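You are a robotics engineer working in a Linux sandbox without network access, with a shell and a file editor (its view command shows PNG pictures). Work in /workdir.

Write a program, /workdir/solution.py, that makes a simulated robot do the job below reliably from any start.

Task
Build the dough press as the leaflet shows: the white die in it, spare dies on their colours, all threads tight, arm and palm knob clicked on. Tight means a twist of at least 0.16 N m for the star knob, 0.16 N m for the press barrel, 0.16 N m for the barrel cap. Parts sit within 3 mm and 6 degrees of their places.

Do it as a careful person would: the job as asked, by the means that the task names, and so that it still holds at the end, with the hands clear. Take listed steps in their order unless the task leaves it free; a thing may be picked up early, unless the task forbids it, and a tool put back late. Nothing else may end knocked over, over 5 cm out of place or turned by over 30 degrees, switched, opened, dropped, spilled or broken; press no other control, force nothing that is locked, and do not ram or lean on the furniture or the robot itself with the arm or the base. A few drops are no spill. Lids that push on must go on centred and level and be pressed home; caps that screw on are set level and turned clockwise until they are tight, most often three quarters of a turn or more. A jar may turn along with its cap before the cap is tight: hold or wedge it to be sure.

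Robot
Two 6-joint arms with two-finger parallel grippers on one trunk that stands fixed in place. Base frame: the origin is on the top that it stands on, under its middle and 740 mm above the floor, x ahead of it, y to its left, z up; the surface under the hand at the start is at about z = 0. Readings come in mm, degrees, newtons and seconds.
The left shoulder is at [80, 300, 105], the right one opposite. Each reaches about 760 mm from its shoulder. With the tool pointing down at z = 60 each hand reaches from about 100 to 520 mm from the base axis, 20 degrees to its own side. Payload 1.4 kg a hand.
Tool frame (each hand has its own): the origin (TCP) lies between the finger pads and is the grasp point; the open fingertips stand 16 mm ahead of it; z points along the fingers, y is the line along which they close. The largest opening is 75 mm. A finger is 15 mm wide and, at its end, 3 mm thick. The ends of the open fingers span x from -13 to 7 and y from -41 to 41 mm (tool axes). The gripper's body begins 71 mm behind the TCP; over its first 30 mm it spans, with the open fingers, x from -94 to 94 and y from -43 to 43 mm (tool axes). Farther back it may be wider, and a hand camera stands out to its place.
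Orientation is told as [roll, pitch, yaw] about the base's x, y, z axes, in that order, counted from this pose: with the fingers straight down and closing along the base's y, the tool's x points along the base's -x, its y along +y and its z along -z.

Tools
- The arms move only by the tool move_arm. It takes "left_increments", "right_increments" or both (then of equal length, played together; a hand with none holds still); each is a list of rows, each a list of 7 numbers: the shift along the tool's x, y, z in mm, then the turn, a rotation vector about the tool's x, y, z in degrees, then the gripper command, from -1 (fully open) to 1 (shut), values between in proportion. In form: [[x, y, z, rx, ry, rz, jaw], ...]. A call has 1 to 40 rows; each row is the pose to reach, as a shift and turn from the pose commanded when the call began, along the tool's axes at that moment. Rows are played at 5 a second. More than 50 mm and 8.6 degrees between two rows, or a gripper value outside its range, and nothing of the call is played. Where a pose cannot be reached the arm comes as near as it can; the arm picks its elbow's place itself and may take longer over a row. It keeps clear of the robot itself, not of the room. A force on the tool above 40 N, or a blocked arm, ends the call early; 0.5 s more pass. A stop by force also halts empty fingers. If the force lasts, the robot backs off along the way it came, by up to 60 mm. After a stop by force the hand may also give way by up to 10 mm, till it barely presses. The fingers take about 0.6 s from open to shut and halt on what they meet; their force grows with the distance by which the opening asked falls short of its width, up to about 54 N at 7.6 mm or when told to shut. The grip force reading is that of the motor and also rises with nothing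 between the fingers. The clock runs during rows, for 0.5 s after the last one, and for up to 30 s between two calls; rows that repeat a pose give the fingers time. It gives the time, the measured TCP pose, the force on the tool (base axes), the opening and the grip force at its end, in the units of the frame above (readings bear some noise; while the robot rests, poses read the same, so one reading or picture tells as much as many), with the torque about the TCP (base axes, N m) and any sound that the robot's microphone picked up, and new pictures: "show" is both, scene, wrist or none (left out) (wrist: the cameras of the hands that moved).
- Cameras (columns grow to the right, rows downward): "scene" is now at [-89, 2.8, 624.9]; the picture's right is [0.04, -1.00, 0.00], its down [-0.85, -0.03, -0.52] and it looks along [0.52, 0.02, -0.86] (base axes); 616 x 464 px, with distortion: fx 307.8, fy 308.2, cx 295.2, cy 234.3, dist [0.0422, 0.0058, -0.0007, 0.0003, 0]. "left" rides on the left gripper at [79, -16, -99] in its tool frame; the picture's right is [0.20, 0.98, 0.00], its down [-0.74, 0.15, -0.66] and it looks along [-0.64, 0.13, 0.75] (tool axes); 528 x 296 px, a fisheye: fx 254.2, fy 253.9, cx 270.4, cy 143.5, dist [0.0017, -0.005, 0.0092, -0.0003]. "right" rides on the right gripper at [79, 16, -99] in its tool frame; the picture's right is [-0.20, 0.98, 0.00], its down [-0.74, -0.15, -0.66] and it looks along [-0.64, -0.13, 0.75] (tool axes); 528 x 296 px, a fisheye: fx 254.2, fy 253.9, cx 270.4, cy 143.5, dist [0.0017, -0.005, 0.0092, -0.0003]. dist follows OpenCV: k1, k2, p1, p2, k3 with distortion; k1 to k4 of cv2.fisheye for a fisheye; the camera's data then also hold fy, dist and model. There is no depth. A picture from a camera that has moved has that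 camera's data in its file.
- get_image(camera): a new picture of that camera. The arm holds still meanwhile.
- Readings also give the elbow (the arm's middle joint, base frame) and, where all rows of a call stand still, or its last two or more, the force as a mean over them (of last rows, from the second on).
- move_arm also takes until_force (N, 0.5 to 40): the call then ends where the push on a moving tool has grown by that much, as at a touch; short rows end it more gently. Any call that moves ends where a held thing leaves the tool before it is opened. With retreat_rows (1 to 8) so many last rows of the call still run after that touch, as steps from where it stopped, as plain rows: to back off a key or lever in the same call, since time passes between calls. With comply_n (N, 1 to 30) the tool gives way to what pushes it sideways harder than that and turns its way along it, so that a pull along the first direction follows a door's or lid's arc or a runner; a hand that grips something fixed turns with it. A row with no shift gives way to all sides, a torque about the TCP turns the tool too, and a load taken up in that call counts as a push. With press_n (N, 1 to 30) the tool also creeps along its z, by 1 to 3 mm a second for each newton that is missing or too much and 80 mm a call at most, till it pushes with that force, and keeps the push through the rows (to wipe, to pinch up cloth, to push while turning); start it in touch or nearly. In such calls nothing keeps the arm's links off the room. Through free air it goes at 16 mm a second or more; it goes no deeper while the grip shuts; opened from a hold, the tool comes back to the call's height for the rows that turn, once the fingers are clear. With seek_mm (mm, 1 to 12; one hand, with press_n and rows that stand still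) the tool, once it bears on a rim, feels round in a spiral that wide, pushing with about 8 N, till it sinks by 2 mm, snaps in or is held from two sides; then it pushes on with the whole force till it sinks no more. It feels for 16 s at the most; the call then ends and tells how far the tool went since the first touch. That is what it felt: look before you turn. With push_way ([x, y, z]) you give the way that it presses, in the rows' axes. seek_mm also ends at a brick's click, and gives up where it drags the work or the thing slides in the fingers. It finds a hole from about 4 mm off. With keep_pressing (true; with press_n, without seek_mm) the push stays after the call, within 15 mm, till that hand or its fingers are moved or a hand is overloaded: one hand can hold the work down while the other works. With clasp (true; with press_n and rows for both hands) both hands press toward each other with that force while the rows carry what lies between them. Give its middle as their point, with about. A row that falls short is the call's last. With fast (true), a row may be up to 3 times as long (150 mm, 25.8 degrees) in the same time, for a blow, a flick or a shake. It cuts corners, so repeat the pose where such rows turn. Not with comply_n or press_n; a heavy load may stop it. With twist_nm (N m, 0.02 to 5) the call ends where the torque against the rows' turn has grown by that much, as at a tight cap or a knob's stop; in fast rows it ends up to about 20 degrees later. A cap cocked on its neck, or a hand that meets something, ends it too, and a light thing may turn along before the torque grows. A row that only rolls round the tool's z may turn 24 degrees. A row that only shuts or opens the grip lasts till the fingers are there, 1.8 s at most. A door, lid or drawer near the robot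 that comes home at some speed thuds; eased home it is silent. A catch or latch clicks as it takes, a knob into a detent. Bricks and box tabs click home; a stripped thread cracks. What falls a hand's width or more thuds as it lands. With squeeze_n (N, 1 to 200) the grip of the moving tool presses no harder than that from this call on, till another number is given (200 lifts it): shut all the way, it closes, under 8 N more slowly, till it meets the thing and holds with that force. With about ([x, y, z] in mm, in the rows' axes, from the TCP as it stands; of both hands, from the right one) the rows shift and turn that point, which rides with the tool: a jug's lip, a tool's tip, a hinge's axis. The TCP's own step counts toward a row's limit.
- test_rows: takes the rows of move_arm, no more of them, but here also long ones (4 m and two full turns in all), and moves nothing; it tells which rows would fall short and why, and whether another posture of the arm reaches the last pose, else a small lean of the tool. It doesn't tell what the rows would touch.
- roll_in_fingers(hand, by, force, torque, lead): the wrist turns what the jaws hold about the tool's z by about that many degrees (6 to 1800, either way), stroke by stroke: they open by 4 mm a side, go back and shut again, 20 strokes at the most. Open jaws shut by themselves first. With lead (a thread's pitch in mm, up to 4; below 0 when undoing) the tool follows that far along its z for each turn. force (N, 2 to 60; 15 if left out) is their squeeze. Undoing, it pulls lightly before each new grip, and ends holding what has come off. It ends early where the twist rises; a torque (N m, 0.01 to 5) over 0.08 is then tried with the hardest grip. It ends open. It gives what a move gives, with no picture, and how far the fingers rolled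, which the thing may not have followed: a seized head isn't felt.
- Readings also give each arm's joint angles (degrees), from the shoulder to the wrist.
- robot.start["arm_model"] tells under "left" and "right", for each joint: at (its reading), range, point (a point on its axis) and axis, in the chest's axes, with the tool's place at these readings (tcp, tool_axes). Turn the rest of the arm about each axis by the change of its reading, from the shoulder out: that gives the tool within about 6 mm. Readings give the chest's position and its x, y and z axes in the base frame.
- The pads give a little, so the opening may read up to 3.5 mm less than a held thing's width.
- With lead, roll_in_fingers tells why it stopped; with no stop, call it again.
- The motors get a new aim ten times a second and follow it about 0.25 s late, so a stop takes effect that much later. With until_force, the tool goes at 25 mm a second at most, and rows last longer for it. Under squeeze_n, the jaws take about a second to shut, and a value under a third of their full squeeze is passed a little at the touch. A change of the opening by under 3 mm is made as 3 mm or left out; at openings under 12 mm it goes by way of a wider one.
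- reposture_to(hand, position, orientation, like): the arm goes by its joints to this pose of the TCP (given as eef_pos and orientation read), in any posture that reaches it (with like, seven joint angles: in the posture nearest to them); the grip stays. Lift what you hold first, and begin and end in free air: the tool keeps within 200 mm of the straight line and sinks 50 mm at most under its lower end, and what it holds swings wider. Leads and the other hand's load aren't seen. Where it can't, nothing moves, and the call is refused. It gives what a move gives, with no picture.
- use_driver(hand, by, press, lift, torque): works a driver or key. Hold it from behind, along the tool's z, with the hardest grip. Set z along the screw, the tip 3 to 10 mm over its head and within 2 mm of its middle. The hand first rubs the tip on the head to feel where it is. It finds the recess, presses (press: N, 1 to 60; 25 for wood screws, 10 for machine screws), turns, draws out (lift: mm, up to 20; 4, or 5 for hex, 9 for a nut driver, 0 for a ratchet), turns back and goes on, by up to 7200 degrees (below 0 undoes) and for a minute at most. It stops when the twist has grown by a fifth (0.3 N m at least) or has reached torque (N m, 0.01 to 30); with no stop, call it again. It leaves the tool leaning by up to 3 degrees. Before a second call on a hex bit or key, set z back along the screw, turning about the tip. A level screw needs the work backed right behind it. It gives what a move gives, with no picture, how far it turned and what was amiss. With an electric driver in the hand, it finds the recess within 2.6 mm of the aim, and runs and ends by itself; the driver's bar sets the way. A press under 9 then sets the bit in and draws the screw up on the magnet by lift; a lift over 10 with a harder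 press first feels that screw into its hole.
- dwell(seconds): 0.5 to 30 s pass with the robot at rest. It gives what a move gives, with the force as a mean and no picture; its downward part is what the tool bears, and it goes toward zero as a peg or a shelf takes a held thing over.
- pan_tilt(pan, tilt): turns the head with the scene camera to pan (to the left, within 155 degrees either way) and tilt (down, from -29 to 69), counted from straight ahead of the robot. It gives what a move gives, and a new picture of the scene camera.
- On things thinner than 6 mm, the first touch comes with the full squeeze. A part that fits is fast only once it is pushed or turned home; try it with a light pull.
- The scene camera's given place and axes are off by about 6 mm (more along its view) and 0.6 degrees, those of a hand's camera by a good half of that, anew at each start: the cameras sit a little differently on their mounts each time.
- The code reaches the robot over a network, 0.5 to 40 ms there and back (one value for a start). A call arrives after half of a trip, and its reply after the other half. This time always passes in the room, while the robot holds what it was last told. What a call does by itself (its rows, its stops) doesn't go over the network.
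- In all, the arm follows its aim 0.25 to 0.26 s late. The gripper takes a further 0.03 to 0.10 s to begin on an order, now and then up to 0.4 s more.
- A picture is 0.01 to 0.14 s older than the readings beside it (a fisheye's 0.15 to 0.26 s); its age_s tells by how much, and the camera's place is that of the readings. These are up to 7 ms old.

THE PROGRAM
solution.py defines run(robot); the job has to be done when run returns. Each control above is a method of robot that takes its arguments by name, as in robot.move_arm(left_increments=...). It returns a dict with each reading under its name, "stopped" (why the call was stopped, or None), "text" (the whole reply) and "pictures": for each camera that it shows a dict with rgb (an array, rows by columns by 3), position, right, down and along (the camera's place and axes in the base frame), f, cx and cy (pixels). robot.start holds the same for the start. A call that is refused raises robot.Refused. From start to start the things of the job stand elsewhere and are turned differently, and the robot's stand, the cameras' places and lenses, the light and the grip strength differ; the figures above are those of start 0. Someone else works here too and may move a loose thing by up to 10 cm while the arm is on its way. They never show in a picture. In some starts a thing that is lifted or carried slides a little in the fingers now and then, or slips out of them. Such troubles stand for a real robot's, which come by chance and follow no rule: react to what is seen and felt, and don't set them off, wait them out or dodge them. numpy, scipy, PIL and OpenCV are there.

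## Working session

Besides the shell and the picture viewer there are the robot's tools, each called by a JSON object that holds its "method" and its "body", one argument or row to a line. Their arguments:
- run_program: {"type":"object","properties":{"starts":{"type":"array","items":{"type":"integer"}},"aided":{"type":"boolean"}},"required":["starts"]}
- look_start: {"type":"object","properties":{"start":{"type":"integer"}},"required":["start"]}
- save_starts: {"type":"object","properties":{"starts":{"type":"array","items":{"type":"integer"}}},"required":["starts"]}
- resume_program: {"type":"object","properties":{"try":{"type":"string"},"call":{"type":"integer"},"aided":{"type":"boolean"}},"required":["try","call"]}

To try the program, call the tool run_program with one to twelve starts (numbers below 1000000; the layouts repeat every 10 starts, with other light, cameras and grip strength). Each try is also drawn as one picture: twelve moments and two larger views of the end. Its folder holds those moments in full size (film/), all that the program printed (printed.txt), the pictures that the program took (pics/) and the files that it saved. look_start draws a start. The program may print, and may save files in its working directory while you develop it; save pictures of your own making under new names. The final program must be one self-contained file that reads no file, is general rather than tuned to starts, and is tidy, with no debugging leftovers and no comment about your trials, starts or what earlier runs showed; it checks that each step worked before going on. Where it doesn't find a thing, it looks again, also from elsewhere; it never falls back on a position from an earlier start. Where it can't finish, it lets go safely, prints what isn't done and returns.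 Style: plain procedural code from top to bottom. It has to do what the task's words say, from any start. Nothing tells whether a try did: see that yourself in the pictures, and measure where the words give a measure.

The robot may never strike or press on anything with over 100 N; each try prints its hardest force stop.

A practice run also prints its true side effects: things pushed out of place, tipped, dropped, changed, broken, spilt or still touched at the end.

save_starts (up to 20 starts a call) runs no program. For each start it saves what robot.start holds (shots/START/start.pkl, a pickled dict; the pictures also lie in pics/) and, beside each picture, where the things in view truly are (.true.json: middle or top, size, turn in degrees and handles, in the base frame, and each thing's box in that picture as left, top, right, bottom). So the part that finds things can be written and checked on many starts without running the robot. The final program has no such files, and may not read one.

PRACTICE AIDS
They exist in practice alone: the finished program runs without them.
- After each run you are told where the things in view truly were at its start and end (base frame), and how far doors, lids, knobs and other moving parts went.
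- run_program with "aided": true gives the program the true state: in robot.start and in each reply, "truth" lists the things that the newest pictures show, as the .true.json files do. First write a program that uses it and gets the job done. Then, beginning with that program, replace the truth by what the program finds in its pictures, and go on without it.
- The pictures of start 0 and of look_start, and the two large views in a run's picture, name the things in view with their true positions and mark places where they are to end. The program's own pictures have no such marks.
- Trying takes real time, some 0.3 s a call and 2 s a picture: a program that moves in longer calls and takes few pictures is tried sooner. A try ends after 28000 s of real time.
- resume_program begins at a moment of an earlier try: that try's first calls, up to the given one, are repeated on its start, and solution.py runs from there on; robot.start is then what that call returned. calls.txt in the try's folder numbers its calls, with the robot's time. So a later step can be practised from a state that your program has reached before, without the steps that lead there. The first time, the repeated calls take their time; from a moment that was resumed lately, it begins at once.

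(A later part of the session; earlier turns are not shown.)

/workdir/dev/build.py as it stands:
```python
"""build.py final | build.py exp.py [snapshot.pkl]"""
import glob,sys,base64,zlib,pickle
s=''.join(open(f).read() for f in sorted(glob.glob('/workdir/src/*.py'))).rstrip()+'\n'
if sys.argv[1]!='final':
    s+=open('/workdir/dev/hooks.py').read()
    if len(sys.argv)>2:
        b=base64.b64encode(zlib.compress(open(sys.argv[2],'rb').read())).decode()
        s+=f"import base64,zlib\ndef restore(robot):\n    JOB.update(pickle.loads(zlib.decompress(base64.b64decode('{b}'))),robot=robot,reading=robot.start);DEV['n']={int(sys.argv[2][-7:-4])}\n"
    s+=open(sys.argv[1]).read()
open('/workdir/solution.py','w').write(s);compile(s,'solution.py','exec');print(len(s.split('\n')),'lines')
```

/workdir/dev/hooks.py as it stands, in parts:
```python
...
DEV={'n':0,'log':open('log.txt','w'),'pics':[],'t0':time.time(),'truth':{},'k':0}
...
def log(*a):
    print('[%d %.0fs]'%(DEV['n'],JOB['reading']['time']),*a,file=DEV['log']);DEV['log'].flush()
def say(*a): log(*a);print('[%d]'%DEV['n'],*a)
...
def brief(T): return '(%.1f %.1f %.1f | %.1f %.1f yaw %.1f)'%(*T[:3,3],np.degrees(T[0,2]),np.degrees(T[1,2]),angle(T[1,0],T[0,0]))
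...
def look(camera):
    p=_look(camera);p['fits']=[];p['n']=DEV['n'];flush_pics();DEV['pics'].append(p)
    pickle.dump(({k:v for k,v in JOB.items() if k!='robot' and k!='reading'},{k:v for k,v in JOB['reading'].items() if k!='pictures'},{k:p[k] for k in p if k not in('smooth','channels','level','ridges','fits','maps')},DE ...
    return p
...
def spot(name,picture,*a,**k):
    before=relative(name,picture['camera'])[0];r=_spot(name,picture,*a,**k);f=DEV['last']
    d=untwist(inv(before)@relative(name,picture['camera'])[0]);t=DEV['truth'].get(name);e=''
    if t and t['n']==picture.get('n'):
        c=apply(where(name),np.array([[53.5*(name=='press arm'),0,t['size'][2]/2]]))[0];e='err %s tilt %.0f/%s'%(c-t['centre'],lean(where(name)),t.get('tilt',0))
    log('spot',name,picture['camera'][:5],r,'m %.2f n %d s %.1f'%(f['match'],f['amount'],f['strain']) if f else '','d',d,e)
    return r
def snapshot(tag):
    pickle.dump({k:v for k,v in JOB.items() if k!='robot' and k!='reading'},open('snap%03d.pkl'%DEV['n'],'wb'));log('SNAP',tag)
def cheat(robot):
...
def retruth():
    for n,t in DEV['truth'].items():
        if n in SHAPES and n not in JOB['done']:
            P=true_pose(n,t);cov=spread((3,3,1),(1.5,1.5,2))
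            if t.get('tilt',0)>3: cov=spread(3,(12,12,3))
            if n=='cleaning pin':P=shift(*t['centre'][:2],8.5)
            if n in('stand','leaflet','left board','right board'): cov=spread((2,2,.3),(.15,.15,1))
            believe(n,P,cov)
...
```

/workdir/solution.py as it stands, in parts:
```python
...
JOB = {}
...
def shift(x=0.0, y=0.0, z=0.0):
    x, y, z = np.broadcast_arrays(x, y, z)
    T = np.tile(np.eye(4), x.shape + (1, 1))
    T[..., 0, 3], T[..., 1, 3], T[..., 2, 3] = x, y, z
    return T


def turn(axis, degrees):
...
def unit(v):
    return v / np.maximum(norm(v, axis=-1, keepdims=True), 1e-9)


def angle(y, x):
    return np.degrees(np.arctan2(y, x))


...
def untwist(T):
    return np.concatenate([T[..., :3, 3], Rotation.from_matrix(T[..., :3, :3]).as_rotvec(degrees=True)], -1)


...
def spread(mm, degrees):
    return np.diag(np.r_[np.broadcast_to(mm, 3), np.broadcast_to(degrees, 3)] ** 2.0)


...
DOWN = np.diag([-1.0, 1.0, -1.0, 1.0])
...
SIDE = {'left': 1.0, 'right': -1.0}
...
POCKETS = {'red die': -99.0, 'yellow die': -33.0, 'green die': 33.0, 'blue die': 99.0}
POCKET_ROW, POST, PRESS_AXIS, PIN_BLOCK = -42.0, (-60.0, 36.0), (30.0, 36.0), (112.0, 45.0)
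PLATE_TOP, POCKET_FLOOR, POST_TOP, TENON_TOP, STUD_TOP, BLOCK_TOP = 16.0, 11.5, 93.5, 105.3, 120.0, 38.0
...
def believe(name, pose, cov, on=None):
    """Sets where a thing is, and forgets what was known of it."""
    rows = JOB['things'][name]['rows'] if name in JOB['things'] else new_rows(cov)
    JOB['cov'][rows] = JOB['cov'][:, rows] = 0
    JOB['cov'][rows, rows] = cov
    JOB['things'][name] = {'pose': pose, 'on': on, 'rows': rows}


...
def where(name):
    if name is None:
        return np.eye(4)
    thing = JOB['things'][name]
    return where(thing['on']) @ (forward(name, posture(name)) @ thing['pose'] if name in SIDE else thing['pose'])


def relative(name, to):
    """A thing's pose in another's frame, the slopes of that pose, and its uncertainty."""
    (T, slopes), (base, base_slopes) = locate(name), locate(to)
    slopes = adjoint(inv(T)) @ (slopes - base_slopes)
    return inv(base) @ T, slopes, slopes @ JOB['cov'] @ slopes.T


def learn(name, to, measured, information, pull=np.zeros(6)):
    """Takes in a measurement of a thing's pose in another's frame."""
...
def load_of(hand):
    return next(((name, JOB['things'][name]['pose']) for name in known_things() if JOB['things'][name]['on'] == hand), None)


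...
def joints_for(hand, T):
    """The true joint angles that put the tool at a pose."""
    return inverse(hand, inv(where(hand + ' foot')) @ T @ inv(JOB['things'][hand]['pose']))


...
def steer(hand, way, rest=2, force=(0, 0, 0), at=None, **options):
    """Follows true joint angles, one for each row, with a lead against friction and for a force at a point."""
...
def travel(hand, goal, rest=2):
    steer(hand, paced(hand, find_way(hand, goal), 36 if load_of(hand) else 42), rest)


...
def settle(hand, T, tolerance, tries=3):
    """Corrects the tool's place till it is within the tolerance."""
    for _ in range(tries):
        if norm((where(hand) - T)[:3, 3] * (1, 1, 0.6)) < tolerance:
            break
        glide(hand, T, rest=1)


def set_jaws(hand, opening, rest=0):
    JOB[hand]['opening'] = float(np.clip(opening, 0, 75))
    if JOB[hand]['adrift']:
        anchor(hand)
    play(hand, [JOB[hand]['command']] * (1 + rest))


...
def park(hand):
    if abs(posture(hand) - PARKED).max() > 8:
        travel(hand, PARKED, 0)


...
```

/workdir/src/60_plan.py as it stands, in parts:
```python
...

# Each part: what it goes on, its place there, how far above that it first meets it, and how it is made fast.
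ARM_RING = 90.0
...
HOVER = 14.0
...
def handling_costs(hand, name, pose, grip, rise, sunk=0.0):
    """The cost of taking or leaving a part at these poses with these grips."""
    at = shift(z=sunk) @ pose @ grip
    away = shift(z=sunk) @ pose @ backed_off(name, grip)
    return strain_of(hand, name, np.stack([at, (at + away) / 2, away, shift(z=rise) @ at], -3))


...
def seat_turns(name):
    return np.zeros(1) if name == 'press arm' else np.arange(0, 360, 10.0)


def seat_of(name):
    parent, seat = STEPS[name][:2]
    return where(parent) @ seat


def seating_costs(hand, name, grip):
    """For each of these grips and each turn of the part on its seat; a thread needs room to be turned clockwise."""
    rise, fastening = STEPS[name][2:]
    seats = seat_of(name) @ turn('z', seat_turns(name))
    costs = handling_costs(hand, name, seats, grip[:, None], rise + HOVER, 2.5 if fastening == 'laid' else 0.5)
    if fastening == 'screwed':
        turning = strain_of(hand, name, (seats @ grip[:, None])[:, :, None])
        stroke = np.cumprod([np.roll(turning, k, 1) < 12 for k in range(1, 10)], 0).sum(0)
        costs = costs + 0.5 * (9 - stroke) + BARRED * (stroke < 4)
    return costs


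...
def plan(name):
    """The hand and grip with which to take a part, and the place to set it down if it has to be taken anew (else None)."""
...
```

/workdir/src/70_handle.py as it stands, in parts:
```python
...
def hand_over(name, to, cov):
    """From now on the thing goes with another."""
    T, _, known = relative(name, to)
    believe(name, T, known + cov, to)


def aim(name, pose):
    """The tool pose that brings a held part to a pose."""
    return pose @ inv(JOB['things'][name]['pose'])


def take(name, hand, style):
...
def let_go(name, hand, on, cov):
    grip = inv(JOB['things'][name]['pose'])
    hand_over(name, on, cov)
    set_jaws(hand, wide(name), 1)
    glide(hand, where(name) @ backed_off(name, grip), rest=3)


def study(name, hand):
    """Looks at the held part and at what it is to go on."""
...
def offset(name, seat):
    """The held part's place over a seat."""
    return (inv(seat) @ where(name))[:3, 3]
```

View /workdir/pics/a.png

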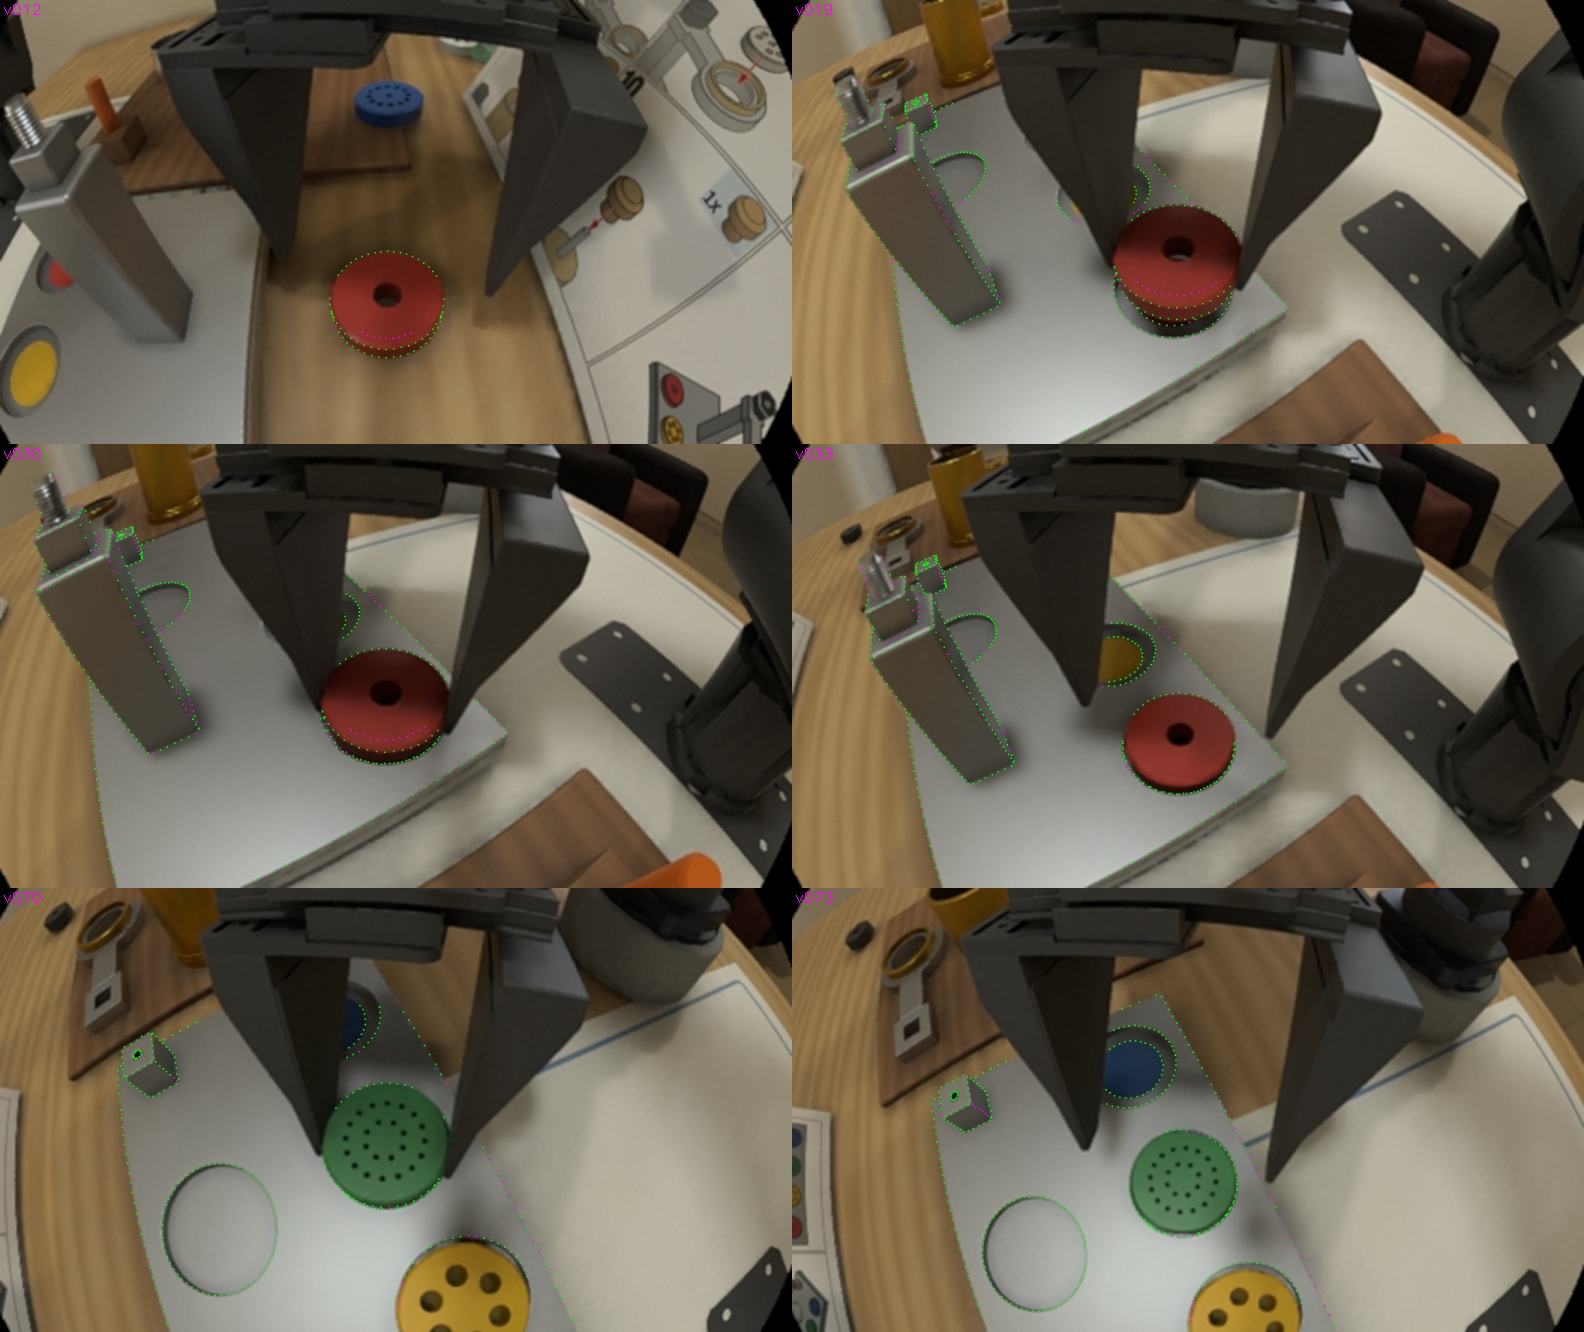

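```bash
cd /workdir
python3 - <<'E'
p='src/60_plan.py';s=open(p).read()
a=s.index("# Each part: what it goes on");b=s.index("HOVER = ")
s=s[:a]+'''# Each part: what it goes on, its place there, the heights above that place at which it meets a rim, and how it is made fast.
ARM_RING = 90.0
STEPS = {**{name: ('stand', shift(x, POCKET_ROW, POCKET_FLOOR), [4.5], 'laid') for name, x in POCKETS.items()},
         'cleaning pin': ('stand', shift(*PIN_BLOCK, BLOCK_TOP - 21.5), [21.5], 'laid'),
         'drip cup': ('stand', shift(*PRESS_AXIS, POCKET_FLOOR), [4.5], 'laid'),
         'press arm': ('stand', shift(*POST, POST_TOP), [26.5, 11.8], 'clicked'),
         'star knob': ('stand', shift(*POST, 105), [15], 'screwed'),
         'white die': ('press arm', shift(ARM_RING, 0, 14.8), [4.9], 'laid'),
         'barrel': ('press arm', shift(ARM_RING, 0, 11.5), [15.3, 8.2], 'screwed'),
         'plunger': ('barrel', shift(z=15.3), [69.7], 'laid'),
         'barrel cap': ('barrel', shift(z=74), [56.3, 11], 'screwed'),
         'palm knob': ('plunger', shift(z=101), [14], 'clicked')}
'''+s[b:]
s=s.replace("rise, fastening = STEPS[name][2:]","rims, fastening = STEPS[name][2:]").replace("grip[:, None], rise + HOVER,","grip[:, None], rims[0] + HOVER,")
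open(p,'w').write(s)
E
cat >> src/70_handle.py <<'E'
def set_down(name, hand, place):
    grip = inv(JOB['things'][name]['pose'])
    places = place @ turn('z', seat_turns(name))
    place = places[handling_costs(hand, name, places, grip, 30).argmin()]
    travel(hand, joints_for(hand, aim(name, shift(z=25) @ place)), 3)
    spot(name, look(hand))
    glide(hand, aim(name, shift(z=5) @ place), rest=0)
    glide(hand, aim(name, shift(z=-2.5) @ place), 3)
    landed = where(name)
    let_go(name, hand, None, spread(1, 1))
    believe(name, shift(*landed[:2, 3], place[2, 3]) @ turn('z', angle(landed[1, 0], landed[0, 0])), spread((3, 3, 0.5), (1, 1, 2)))


def touched(name, height):
    """Takes in that the held part stands at this height over its seat."""
    parent = STEPS[name][0]
    T = relative(name, parent)[0]
    T[2, 3] = STEPS[name][1][2, 3] + height
    learn(name, parent, T, np.diag([0, 0, 1 / 0.4 ** 2, 0, 0, 0]))


def over_seat(name, heading, height, aside=(0, 0, 0)):
    return aim(name, shift(*aside) @ seat_of(name) @ turn('z', heading) @ shift(z=height))


RASTER = [(0, 0)] + [(out, across * (-1) ** k) for k, (out, across) in enumerate(
    [(0, 1.5), (0, 1.5), (0.7, 1.5), (0.7, 2), (-0.7, 2), (-0.7, 2), (-1.4, 2), (-1.4, 2.5), (0, 2.5), (1.4, 2.5), (1.4, 2.5),
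     (2.1, 2.5), (2.1, 3), (0.7, 3), (-0.7, 3), (-2.1, 3), (-2.1, 3), (-2.8, 3), (0, 3), (2.8, 3)])]


def feel_in(name, hand, heading, rim):
    """Lowers the part past a rim; if it bears on it, slides it lightly to and fro till it sinks."""
    glide(hand, over_seat(name, heading, rim + 2), rest=1)
    settle(hand, over_seat(name, heading, rim + 2), 0.6, 2)
    glide(hand, over_seat(name, heading, rim - 4), 2)
    if offset(name, seat_of(name))[2] < rim - 2.6:
        return True
    touched(name, rim - 0.3)
    study(name, hand)
    outward = unit((seat_of(name) - shift(60, 300 * SIDE[hand]))[:3, 3] * (1, 1, 0))
    drag, level = 0.8, offset(name, seat_of(name))[2]
    for out, across in RASTER:
        aside = out * outward + across * np.cross([0, 0, 1], outward)
        way = (seat_of(name)[:3, 3] + aside - where(name)[:3, 3]) * (1, 1, 0)
        goal = over_seat(name, heading, offset(name, seat_of(name))[2] - 1.5, aside)
        glide(hand, goal, 2, rest=1, force=drag * unit(way) - (0, 0, 1), at=where(name)[:3, 3])
        if offset(name, seat_of(name))[2] < level - 2:
            return True
        drag = np.clip(drag + 0.15 * (seat_of(name)[:3, 3] + aside - where(name)[:3, 3]) @ unit(way), 0, 3)
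    return False


def press(name, hand, force, rest=2):
    return glide(hand, shift(z=-0.5) @ where(hand), rest=rest, force=(0, 0, -force), at=where(name)[:3, 3])


def bring(name):
    """Takes a part, by way of the table if need be, into a hand that can seat it."""
    for _ in range(3):
        hand, style, place = plan(name)
        take(name, hand, style)
        if place is None:
            return hand
        set_down(name, hand, place)
    raise RuntimeError('could not get a good grip on the %s' % name)


def line_up(name, hand):
    """Brings the held part over its seat and returns the turn in which it is to go on."""
    rim = STEPS[name][2][0]
    heading = seat_turns(name)[seating_costs(hand, name, inv(JOB['things'][name]['pose'])[None])[0].argmin()]
    travel(hand, joints_for(hand, over_seat(name, heading, rim + HOVER)), 3)
    study(name, hand)
    glide(hand, over_seat(name, heading, rim + 6), rest=3)
    study(name, hand)
    return heading


E
cat >> dev/hooks.py <<'E'
def calib(h):
    for az,xy in ((0,(330,200)),(30,(300,330))):
        T=shift(xy[0],xy[1]*SIDE[h]+40*(h=='right'),165)@turn('z',SIDE[h]*(-35+az))@turn('y',-15)@DOWN
        travel(h,joints_for(h,T),3);p=look(h)
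        for n in ('stand',h+' board'): spot(n,p)
    park(h)
_glide=glide
def glide(hand,T,*a,**k):
    r=_glide(hand,T,*a,**k);l=load_of(hand)
    if l and norm(offset(l[0],seat_of(l[0]))[:2])<12:
        S=seat_of(l[0]);w=inv(S)@T@l[1]
        log('      want',w[:3,3],'got',offset(l[0],S),'tilt',np.degrees((inv(S)@where(l[0]))[:2,2]),'f',np.array(k.get('force',0)),'lead',JOB[hand]['command']-JOB[hand]['motors'])
    return r
def seen(name): 
    t=DEV['truth'].get(name,{});return '%s c=%s yaw %s tilt %s (call %s)'%(name,t.get('centre'),t.get('yaw'),t.get('tilt'),t.get('n'))
E
cat > dev/x2.py <<'E'
def spin(name,h,deg,**k):
    A=seat_of(name);T=where(h);n=int(abs(deg)/2.5+.99)
    way=joints_for(h,A@turn('z',np.linspace(0,deg,n+1)[1:])@inv(A)@T)
    r=steer(h,way,force=(0,0,-3),at=where(name)[:3,3],**k)
    got=untwist(inv(A)@where(h)@inv(T)@A)[5]
    log('      spin',deg,'got %.1f'%got,offset(name,A),'tq',r[h+'_wrist_torque'][2]);return r
@guarded
def run(robot):
    cheat(robot);calib('right');calib('left');retruth()
    for name in ('cleaning pin','drip cup','press arm','star knob'):
      try:
        snapshot(name)
        h=bring(name);az=line_up(name,h);snapshot(name+' lined up');n0=DEV['n']
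        ok=feel_in(name,h,az,STEPS[name][2][-1]);say(name,h,'in',ok,DEV['n']-n0,offset(name,seat_of(name)))
        o=where(name)[:3,3]-seat_of(name)[:3,3];o[2]=0
        glide(h,over_seat(name,az,-1.5,o),3)
        if name=='press arm':
            for F in (5,10,15,20,25,30):
                r=press(name,h,F);say(F,offset(name,seat_of(name)),r[h+'_wrist_force'],'click' in r['text'])
                if 'click' in r['text']: break
            press(name,h,0)
        if name=='star knob':
            for k in range(6):
                r=spin(name,h,-80,twist_nm=0.3);say('stroke',offset(name,seat_of(name)),r['stopped'],r[h+'_wrist_torque'])
                if r['stopped']: break
                press(name,h,0);hand_over(name,'stand',spread(.3,.3));set_jaws(h,56,1);A=seat_of(name)
                steer(h,joints_for(h,A@turn('z',np.linspace(0,60 if k%3==2 else 60,9)[1:])@inv(A)@where(h)));set_jaws(h,0,1);hand_over(name,h,spread(.3,.3))
                if k==0: spin(name,h,20)
            for d in (-2,-4,-6,-8,-10): r=spin(name,h,d);say('more',d,r[h+'_wrist_torque'])
            press(name,h,0)
        study(name,h);say('seen',offset(name,seat_of(name)))
        let_go(name,h,STEPS[name][0],spread(1,1));JOB['done'].append(name)
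        p=look(h);spot('stand',p);spot(name,p);say(name,'left at',brief(inv(seat_of(name))@where(name)),seen(name))
      except RuntimeError as e:
        say(name,e);break
    snapshot('end')
E
python3 dev/build.py dev/x2.py
```

```text
1264 lines
```

{"method": "run_program", "body": {
  "starts": [10,11,13,17],
  "aided": true
}}

```text
start 10: the program ran to its end; ended at 220 s after 128 calls; force stops 0; side effects: none; picture: runs/010_start10/film.png
truly, at the start (base frame, mm): dough press stand middle [238.0, 96.0, 60.0], turned -88.0 degrees; green press die middle [331.0, 491.0, 14.0], turned -66.0 degrees; white press die middle [462.0, 448.0, 6.0], turned -173.0 degrees; red press die middle [363.0, 167.0, 6.0], turned -2.0 degrees; blue press die middle [377.0, 312.0, 14.0], turned 180.0 degrees; yellow press die middle [260.0, 379.0, 14.0], turned -180.0 degrees; steel drip cup middle [180.0, 439.0, 25.0], turned -180.0 degrees; cleaning pin middle [183.0, 297.0, 39.0], turned -180.0 degrees; press plunger middle [151.0, -258.0, 66.0], turned -74.0 degrees; press arm middle [333.0, -152.0, 18.0], turned -86.0 degrees; star knob middle [426.0, -310.0, 10.0], turned 154.0 degrees; press barrel middle [245.0, -115.0, 51.0], turned -176.0 degrees; barrel cap middle [194.0, -407.0, 8.0], turned 175.0 degrees; palm knob middle [170.0, -137.0, 25.0], turned -160.0 degrees; die board middle [260.0, 379.0, 15.0], turned -90.0 degrees; dough press leaflet middle [530.0, 125.0, 133.0], turned -90.0 degrees
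truly, at the end (base frame, mm): dough press stand middle [238.0, 96.0, 60.0], turned -88.0 degrees; white press die middle [462.0, 448.0, 6.0], turned -173.0 degrees; red press die middle [363.0, 167.0, 6.0], turned -2.0 degrees; blue press die middle [377.0, 312.0, 14.0], turned 180.0 degrees; yellow press die middle [260.0, 379.0, 14.0], turned -180.0 degrees; steel drip cup middle [275.0, 66.0, 29.0], turned 152.0 degrees; cleaning pin middle [286.0, -15.0, 48.0], turned 92.0 degrees; press plunger middle [151.0, -258.0, 66.0], turned -74.0 degrees; press arm middle [273.0, 104.0, 105.0], turned -88.0 degrees; star knob middle [345.0, -108.0, 18.0], turned 91.0 degrees; press barrel middle [245.0, -115.0, 51.0], turned -176.0 degrees; palm knob middle [170.0, -137.0, 25.0], turned -160.0 degrees; press parts board middle [256.0, -195.0, 4.0], turned -86.0 degrees; dough press leaflet middle [530.0, 125.0, 133.0], turned -90.0 degrees
[33] cleaning pin left in True 6 [ 1.4  0.9 17.3]
[35] seen [1.2 0.3 0.7]
[38] cleaning pin left at (1.5 1.4 0.1 | -1.9 -1.5 yaw -0.1) cleaning pin c=[286.0, -15.0, 48.0] yaw 92.0 tilt 0 (call 38)
[74] drip cup left in False 26 [ 1.2 -0.4  2.2]
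[76] seen [ 0.6 -0.4  2.2]
[79] drip cup left at (0.8 -0.5 2.4 | -0.4 0.4 yaw -119.6) drip cup c=[275.0, 66.0, 29.0] yaw 152.0 tilt 0 (call 79)
[94] press arm left in True 3 [-0.8 -0.8  8.6]
[96] 5 [-1.  -1.   3.8] [3.5, -2.9, 9.3] False
[97] 10 [-1.8 -0.3  2.1] [3.5, -3.6, 13.8] False
[98] 15 [-1.3 -0.9  1.7] [3.0, -2.6, 18.2] False
[99] 20 [-1.9 -2.4  0.2] [1.9, -1.1, 23.2] False
[100] 25 [-2.5 -2.4 -1.9] [1.7, -2.2, 25.5] False
[101] 30 [-2.6 -2.5 -3.3] [3.1, -2.7, 31.3] False
[103] seen [-1.2 -0.4  2.5]
[106] press arm left at (-1.2 -0.3 2.7 | 0.3 -0.8 yaw 0.1) press arm c=[273.0, 104.0, 105.0] yaw -88.0 tilt 0 (call 106)
[128] star knob missed the star knob
[128] real 402 s, sim 220 s, cpu 17 s

start 11: the program ran to its end; ended at 248 s after 130 calls; force stops 0; side effects: press knob is still touched; picture: runs/010_start11/film.png
truly, at the start (base frame, mm): dough press stand middle [233.0, 76.0, 60.0], turned -90.0 degrees; green press die middle [274.0, 502.0, 14.0], turned 163.0 degrees; white press die middle [361.0, 187.0, 6.0], turned -29.0 degrees; red press die middle [349.0, 378.0, 14.0], turned 107.0 degrees; blue press die middle [508.0, 375.0, 7.0], turned -45.0 degrees; yellow press die middle [260.0, 379.0, 14.0], turned -180.0 degrees; steel drip cup middle [417.0, 588.0, 17.0], turned 47.0 degrees; cleaning pin middle [183.0, 297.0, 39.0], turned -180.0 degrees; press plunger middle [368.0, -33.0, 58.0], turned -30.0 degrees; press arm middle [283.0, -128.0, 18.0], turned -13.0 degrees; star knob middle [1.0, -123.0, 10.0], turned 173.0 degrees; press barrel middle [398.0, -435.0, 29.0], turned -47.0 degrees; palm knob middle [92.0, -57.0, 17.0], turned -101.0 degrees; die board middle [260.0, 379.0, 15.0], turned -90.0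 degrees; press parts board middle [260.0, -206.0, 4.0], turned -90.0 degrees; dough press leaflet middle [529.0, 97.0, 133.0], turned -89.0 degrees
truly, at the end (base frame, mm): dough press stand middle [233.0, 76.0, 60.0], turned -90.0 degrees; green press die middle [274.0, 502.0, 14.0], turned 163.0 degrees; white press die middle [361.0, 187.0, 6.0], turned -29.0 degrees; red press die middle [349.0, 378.0, 14.0], turned 107.0 degrees; blue press die middle [508.0, 375.0, 7.0], turned -45.0 degrees; yellow press die middle [260.0, 379.0, 14.0], turned 180.0 degrees; steel drip cup middle [270.0, 45.0, 29.0], turned -41.0 degrees; cleaning pin middle [278.0, -36.0, 48.0], turned 89.0 degrees; press plunger middle [368.0, -33.0, 58.0], turned -30.0 degrees; press arm middle [269.0, 83.0, 105.0], turned -90.0 degrees; star knob middle [270.0, 136.0, 123.0], turned -67.0 degrees; press barrel middle [398.0, -435.0, 29.0], turned -47.0 degrees; barrel cap middle [159.0, -403.0, 8.0], turned -2.0 degrees; palm knob middle [92.0, -57.0, 17.0], turned -101.0 degrees; dough press leaflet middle [529.0, 97.0, 133.0], turned -89.0 degrees; die board middle [260.0, 379.0, 15.0], turned -90.0 degrees
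[30] cleaning pin left in True 4 [ 0.7  0.1 16.6]
[32] seen [1.  0.6 3.6]
[35] cleaning pin left at (1.1 1.1 1.1 | -2.2 -1.7 yaw 0.2) cleaning pin c=[278.0, -36.0, 48.0] yaw 89.0 tilt 0 (call 35)
[72] drip cup left in False 25 [0.7 0.4 3.7]
[74] seen [0.6 0.9 4.1]
[77] drip cup left at (0.5 1.2 3.8 | 0.5 -0.8 yaw 50.2) drip cup c=[270.0, 45.0, 29.0] yaw -41.0 tilt 0 (call 77)
[92] press arm left in True 4 [-0.6 -0.2  7.8]
[94] 5 [-0.9  0.   3.3] [4.0, -3.3, 9.4] False
[95] 10 [-0.9 -0.2  2.8] [3.3, -2.3, 14.0] False
[96] 15 [-1.2 -0.2  1.6] [2.4, -2.1, 17.1] False
[97] 20 [-1.  -0.2  1. ] [2.2, -1.3, 22.1] False
[98] 25 [-2.1 -1.6 -1.2] [1.6, -1.5, 25.4] False
[99] 30 [-2.  -2.  -3.4] [0.6, -0.9, 30.5] False
[101] seen [-0.9 -0.1  2.3]
[104] press arm left at (-1.5 -0.4 2.8 | 0.4 -0.5 yaw 0.1) press arm c=[269.0, 83.0, 105.0] yaw -90.0 tilt 0 (call 104)
[117] star knob left in True 2 [-0.4 -0.1 10.4]
[119] stroke [0.4 0.1 9.6] None [-0.04, 0.12, 0.1]
[125] stroke [ 0.8 -0.3  9.3] None [0.01, 0.28, 0.11]
[130] stroke [-0.2 -1.   8.8] None [0.0, 0.03, 0.1]
[130] star knob a pose is beyond the left arm
[130] real 475 s, sim 248 s, cpu 20 s

start 13: the program ran to its end; ended at 0 s after 0 calls; force stops 0; side effects: none; picture: runs/010_start13/film.png
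truly, at the start (base frame, mm): dough press stand middle [283.0, 92.0, 60.0], turned -88.0 degrees; green press die middle [593.0, 360.0, 7.0], turned -98.0 degrees; white press die middle [513.0, 376.0, 6.0], turned -136.0 degrees; red press die middle [412.0, 139.0, 6.0], turned -67.0 degrees; blue press die middle [325.0, 604.0, 6.0], turned 25.0 degrees; yellow press die middle [310.0, 379.0, 14.0], turned -180.0 degrees; steel drip cup middle [309.0, 470.0, 25.0], turned 27.0 degrees; cleaning pin middle [233.0, 297.0, 39.0], turned -180.0 degrees; press plunger middle [222.0, -165.0, 66.0], turned -56.0 degrees; press arm middle [337.0, -149.0, 18.0], turned -67.0 degrees; star knob middle [198.0, -239.0, 18.0], turned -86.0 degrees; press barrel middle [286.0, -414.0, 29.0], turned 22.0 degrees; barrel cap middle [544.0, -305.0, 8.0], turned -142.0 degrees; palm knob middle [497.0, -195.0, 17.0], turned 1.0 degrees; die board middle [310.0, 379.0, 15.0], turned -90.0 degrees; press parts board middle [310.0, -206.0, 4.0], turned -90.0 degrees
truly, at the end (base frame, mm): dough press stand middle [283.0, 92.0, 60.0], turned -88.0 degrees; green press die middle [593.0, 360.0, 7.0], turned -98.0 degrees; white press die middle [513.0, 376.0, 6.0], turned -136.0 degrees; red press die middle [412.0, 139.0, 6.0], turned -67.0 degrees; blue press die middle [325.0, 604.0, 6.0], turned 25.0 degrees; yellow press die middle [310.0, 379.0, 14.0], turned -180.0 degrees; steel drip cup middle [309.0, 470.0, 25.0], turned 27.0 degrees; cleaning pin middle [233.0, 297.0, 39.0], turned -180.0 degrees; press plunger middle [222.0, -165.0, 66.0], turned -56.0 degrees; press arm middle [337.0, -149.0, 18.0], turned -67.0 degrees; star knob middle [198.0, -239.0, 18.0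], turned -86.0 degrees; press barrel middle [286.0, -414.0, 29.0], turned 22.0 degrees; barrel cap middle [544.0, -305.0, 8.0], turned -142.0 degrees; palm knob middle [497.0, -195.0, 17.0], turned 1.0 degrees; die board middle [310.0, 379.0, 15.0], turned -90.0 degrees; press parts board middle [310.0, -206.0, 4.0], turned -90.0 degrees
[0] Traceback (most recent call last):
  File "solution.py", line 1209, in run
    try: f(robot)
         ~^^^^^^^
  File "solution.py", line 1236, in run
    cheat(robot);calib('right');calib('left');retruth()
    ~~~~~^^^^^^^
  File "solution.py", line 1193, in cheat
    believe('leaflet',true_pose('leaflet',DEV['truth']['leaflet']),spread((2,2,.3),(.2,.2,1)))
                                          ~~~~~~~~~~~~^^^^^^^^^^^
KeyError: 'leaflet'

[0] real 0 s, sim 0 s, cpu 0 s

start 17: the program ran to its end; ended at 0 s after 0 calls; force stops 0; side effects: none; picture: runs/010_start17/film.png
truly, at the start (base frame, mm): dough press stand middle [212.0, 98.0, 60.0], turned -86.0 degrees; green press die middle [298.0, 314.0, 14.0], turned -1.0 degrees; white press die middle [340.0, 379.0, 14.0], turned 180.0 degrees; red press die middle [259.0, 484.0, 14.0], turned 94.0 degrees; blue press die middle [369.0, 550.0, 6.0], turned -37.0 degrees; yellow press die middle [260.0, 379.0, 14.0], turned 180.0 degrees; steel drip cup middle [464.0, 396.0, 17.0], turned 133.0 degrees; cleaning pin middle [183.0, 297.0, 39.0], turned 180.0 degrees; press plunger middle [206.0, -102.0, 66.0], turned -106.0 degrees; press arm middle [355.0, -142.0, 18.0], turned 64.0 degrees; star knob middle [247.0, -309.0, 18.0], turned -160.0 degrees; press barrel middle [448.0, -379.0, 29.0], turned 121.0 degrees; barrel cap middle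 [90.0, -145.0, 8.0], turned -179.0 degrees; palm knob middle [157.0, -317.0, 25.0], turned -160.0 degrees; press parts board middle [260.0, -206.0, 4.0], turned -90.0 degrees; die board middle [260.0, 379.0, 15.0], turned -90.0 degrees
truly, at the end (base frame, mm): dough press stand middle [212.0, 98.0, 60.0], turned -86.0 degrees; green press die middle [298.0, 314.0, 14.0], turned -1.0 degrees; white press die middle [340.0, 379.0, 14.0], turned 180.0 degrees; red press die middle [259.0, 484.0, 14.0], turned 94.0 degrees; blue press die middle [369.0, 550.0, 6.0], turned -37.0 degrees; yellow press die middle [260.0, 379.0, 14.0], turned 180.0 degrees; steel drip cup middle [464.0, 396.0, 17.0], turned 133.0 degrees; cleaning pin middle [183.0, 297.0, 39.0], turned 180.0 degrees; press plunger middle [206.0, -102.0, 66.0], turned -106.0 degrees; press arm middle [355.0, -142.0, 18.0], turned 64.0 degrees; star knob middle [247.0, -309.0, 18.0], turned -160.0 degrees; press barrel middle [448.0, -379.0, 29.0], turned 121.0 degrees; barrel cap middle [90.0, -145.0, 8.0], turned -179.0 degrees; palm knob middle [157.0, -317.0, 25.0], turned -160.0 degrees; press parts board middle [260.0, -206.0, 4.0], turned -90.0 degrees; die board middle [260.0, 379.0, 15.0], turned -90.0 degrees
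[0] Traceback (most recent call last):
  File "solution.py", line 1209, in run
    try: f(robot)
         ~^^^^^^^
  File "solution.py", line 1236, in run
    cheat(robot);calib('right');calib('left');retruth()
    ~~~~~^^^^^^^
  File "solution.py", line 1193, in cheat
    believe('leaflet',true_pose('leaflet',DEV['truth']['leaflet']),spread((2,2,.3),(.2,.2,1)))
                                          ~~~~~~~~~~~~^^^^^^^^^^^
KeyError: 'leaflet'

[0] real 0 s, sim 0 s, cpu 0 s
```

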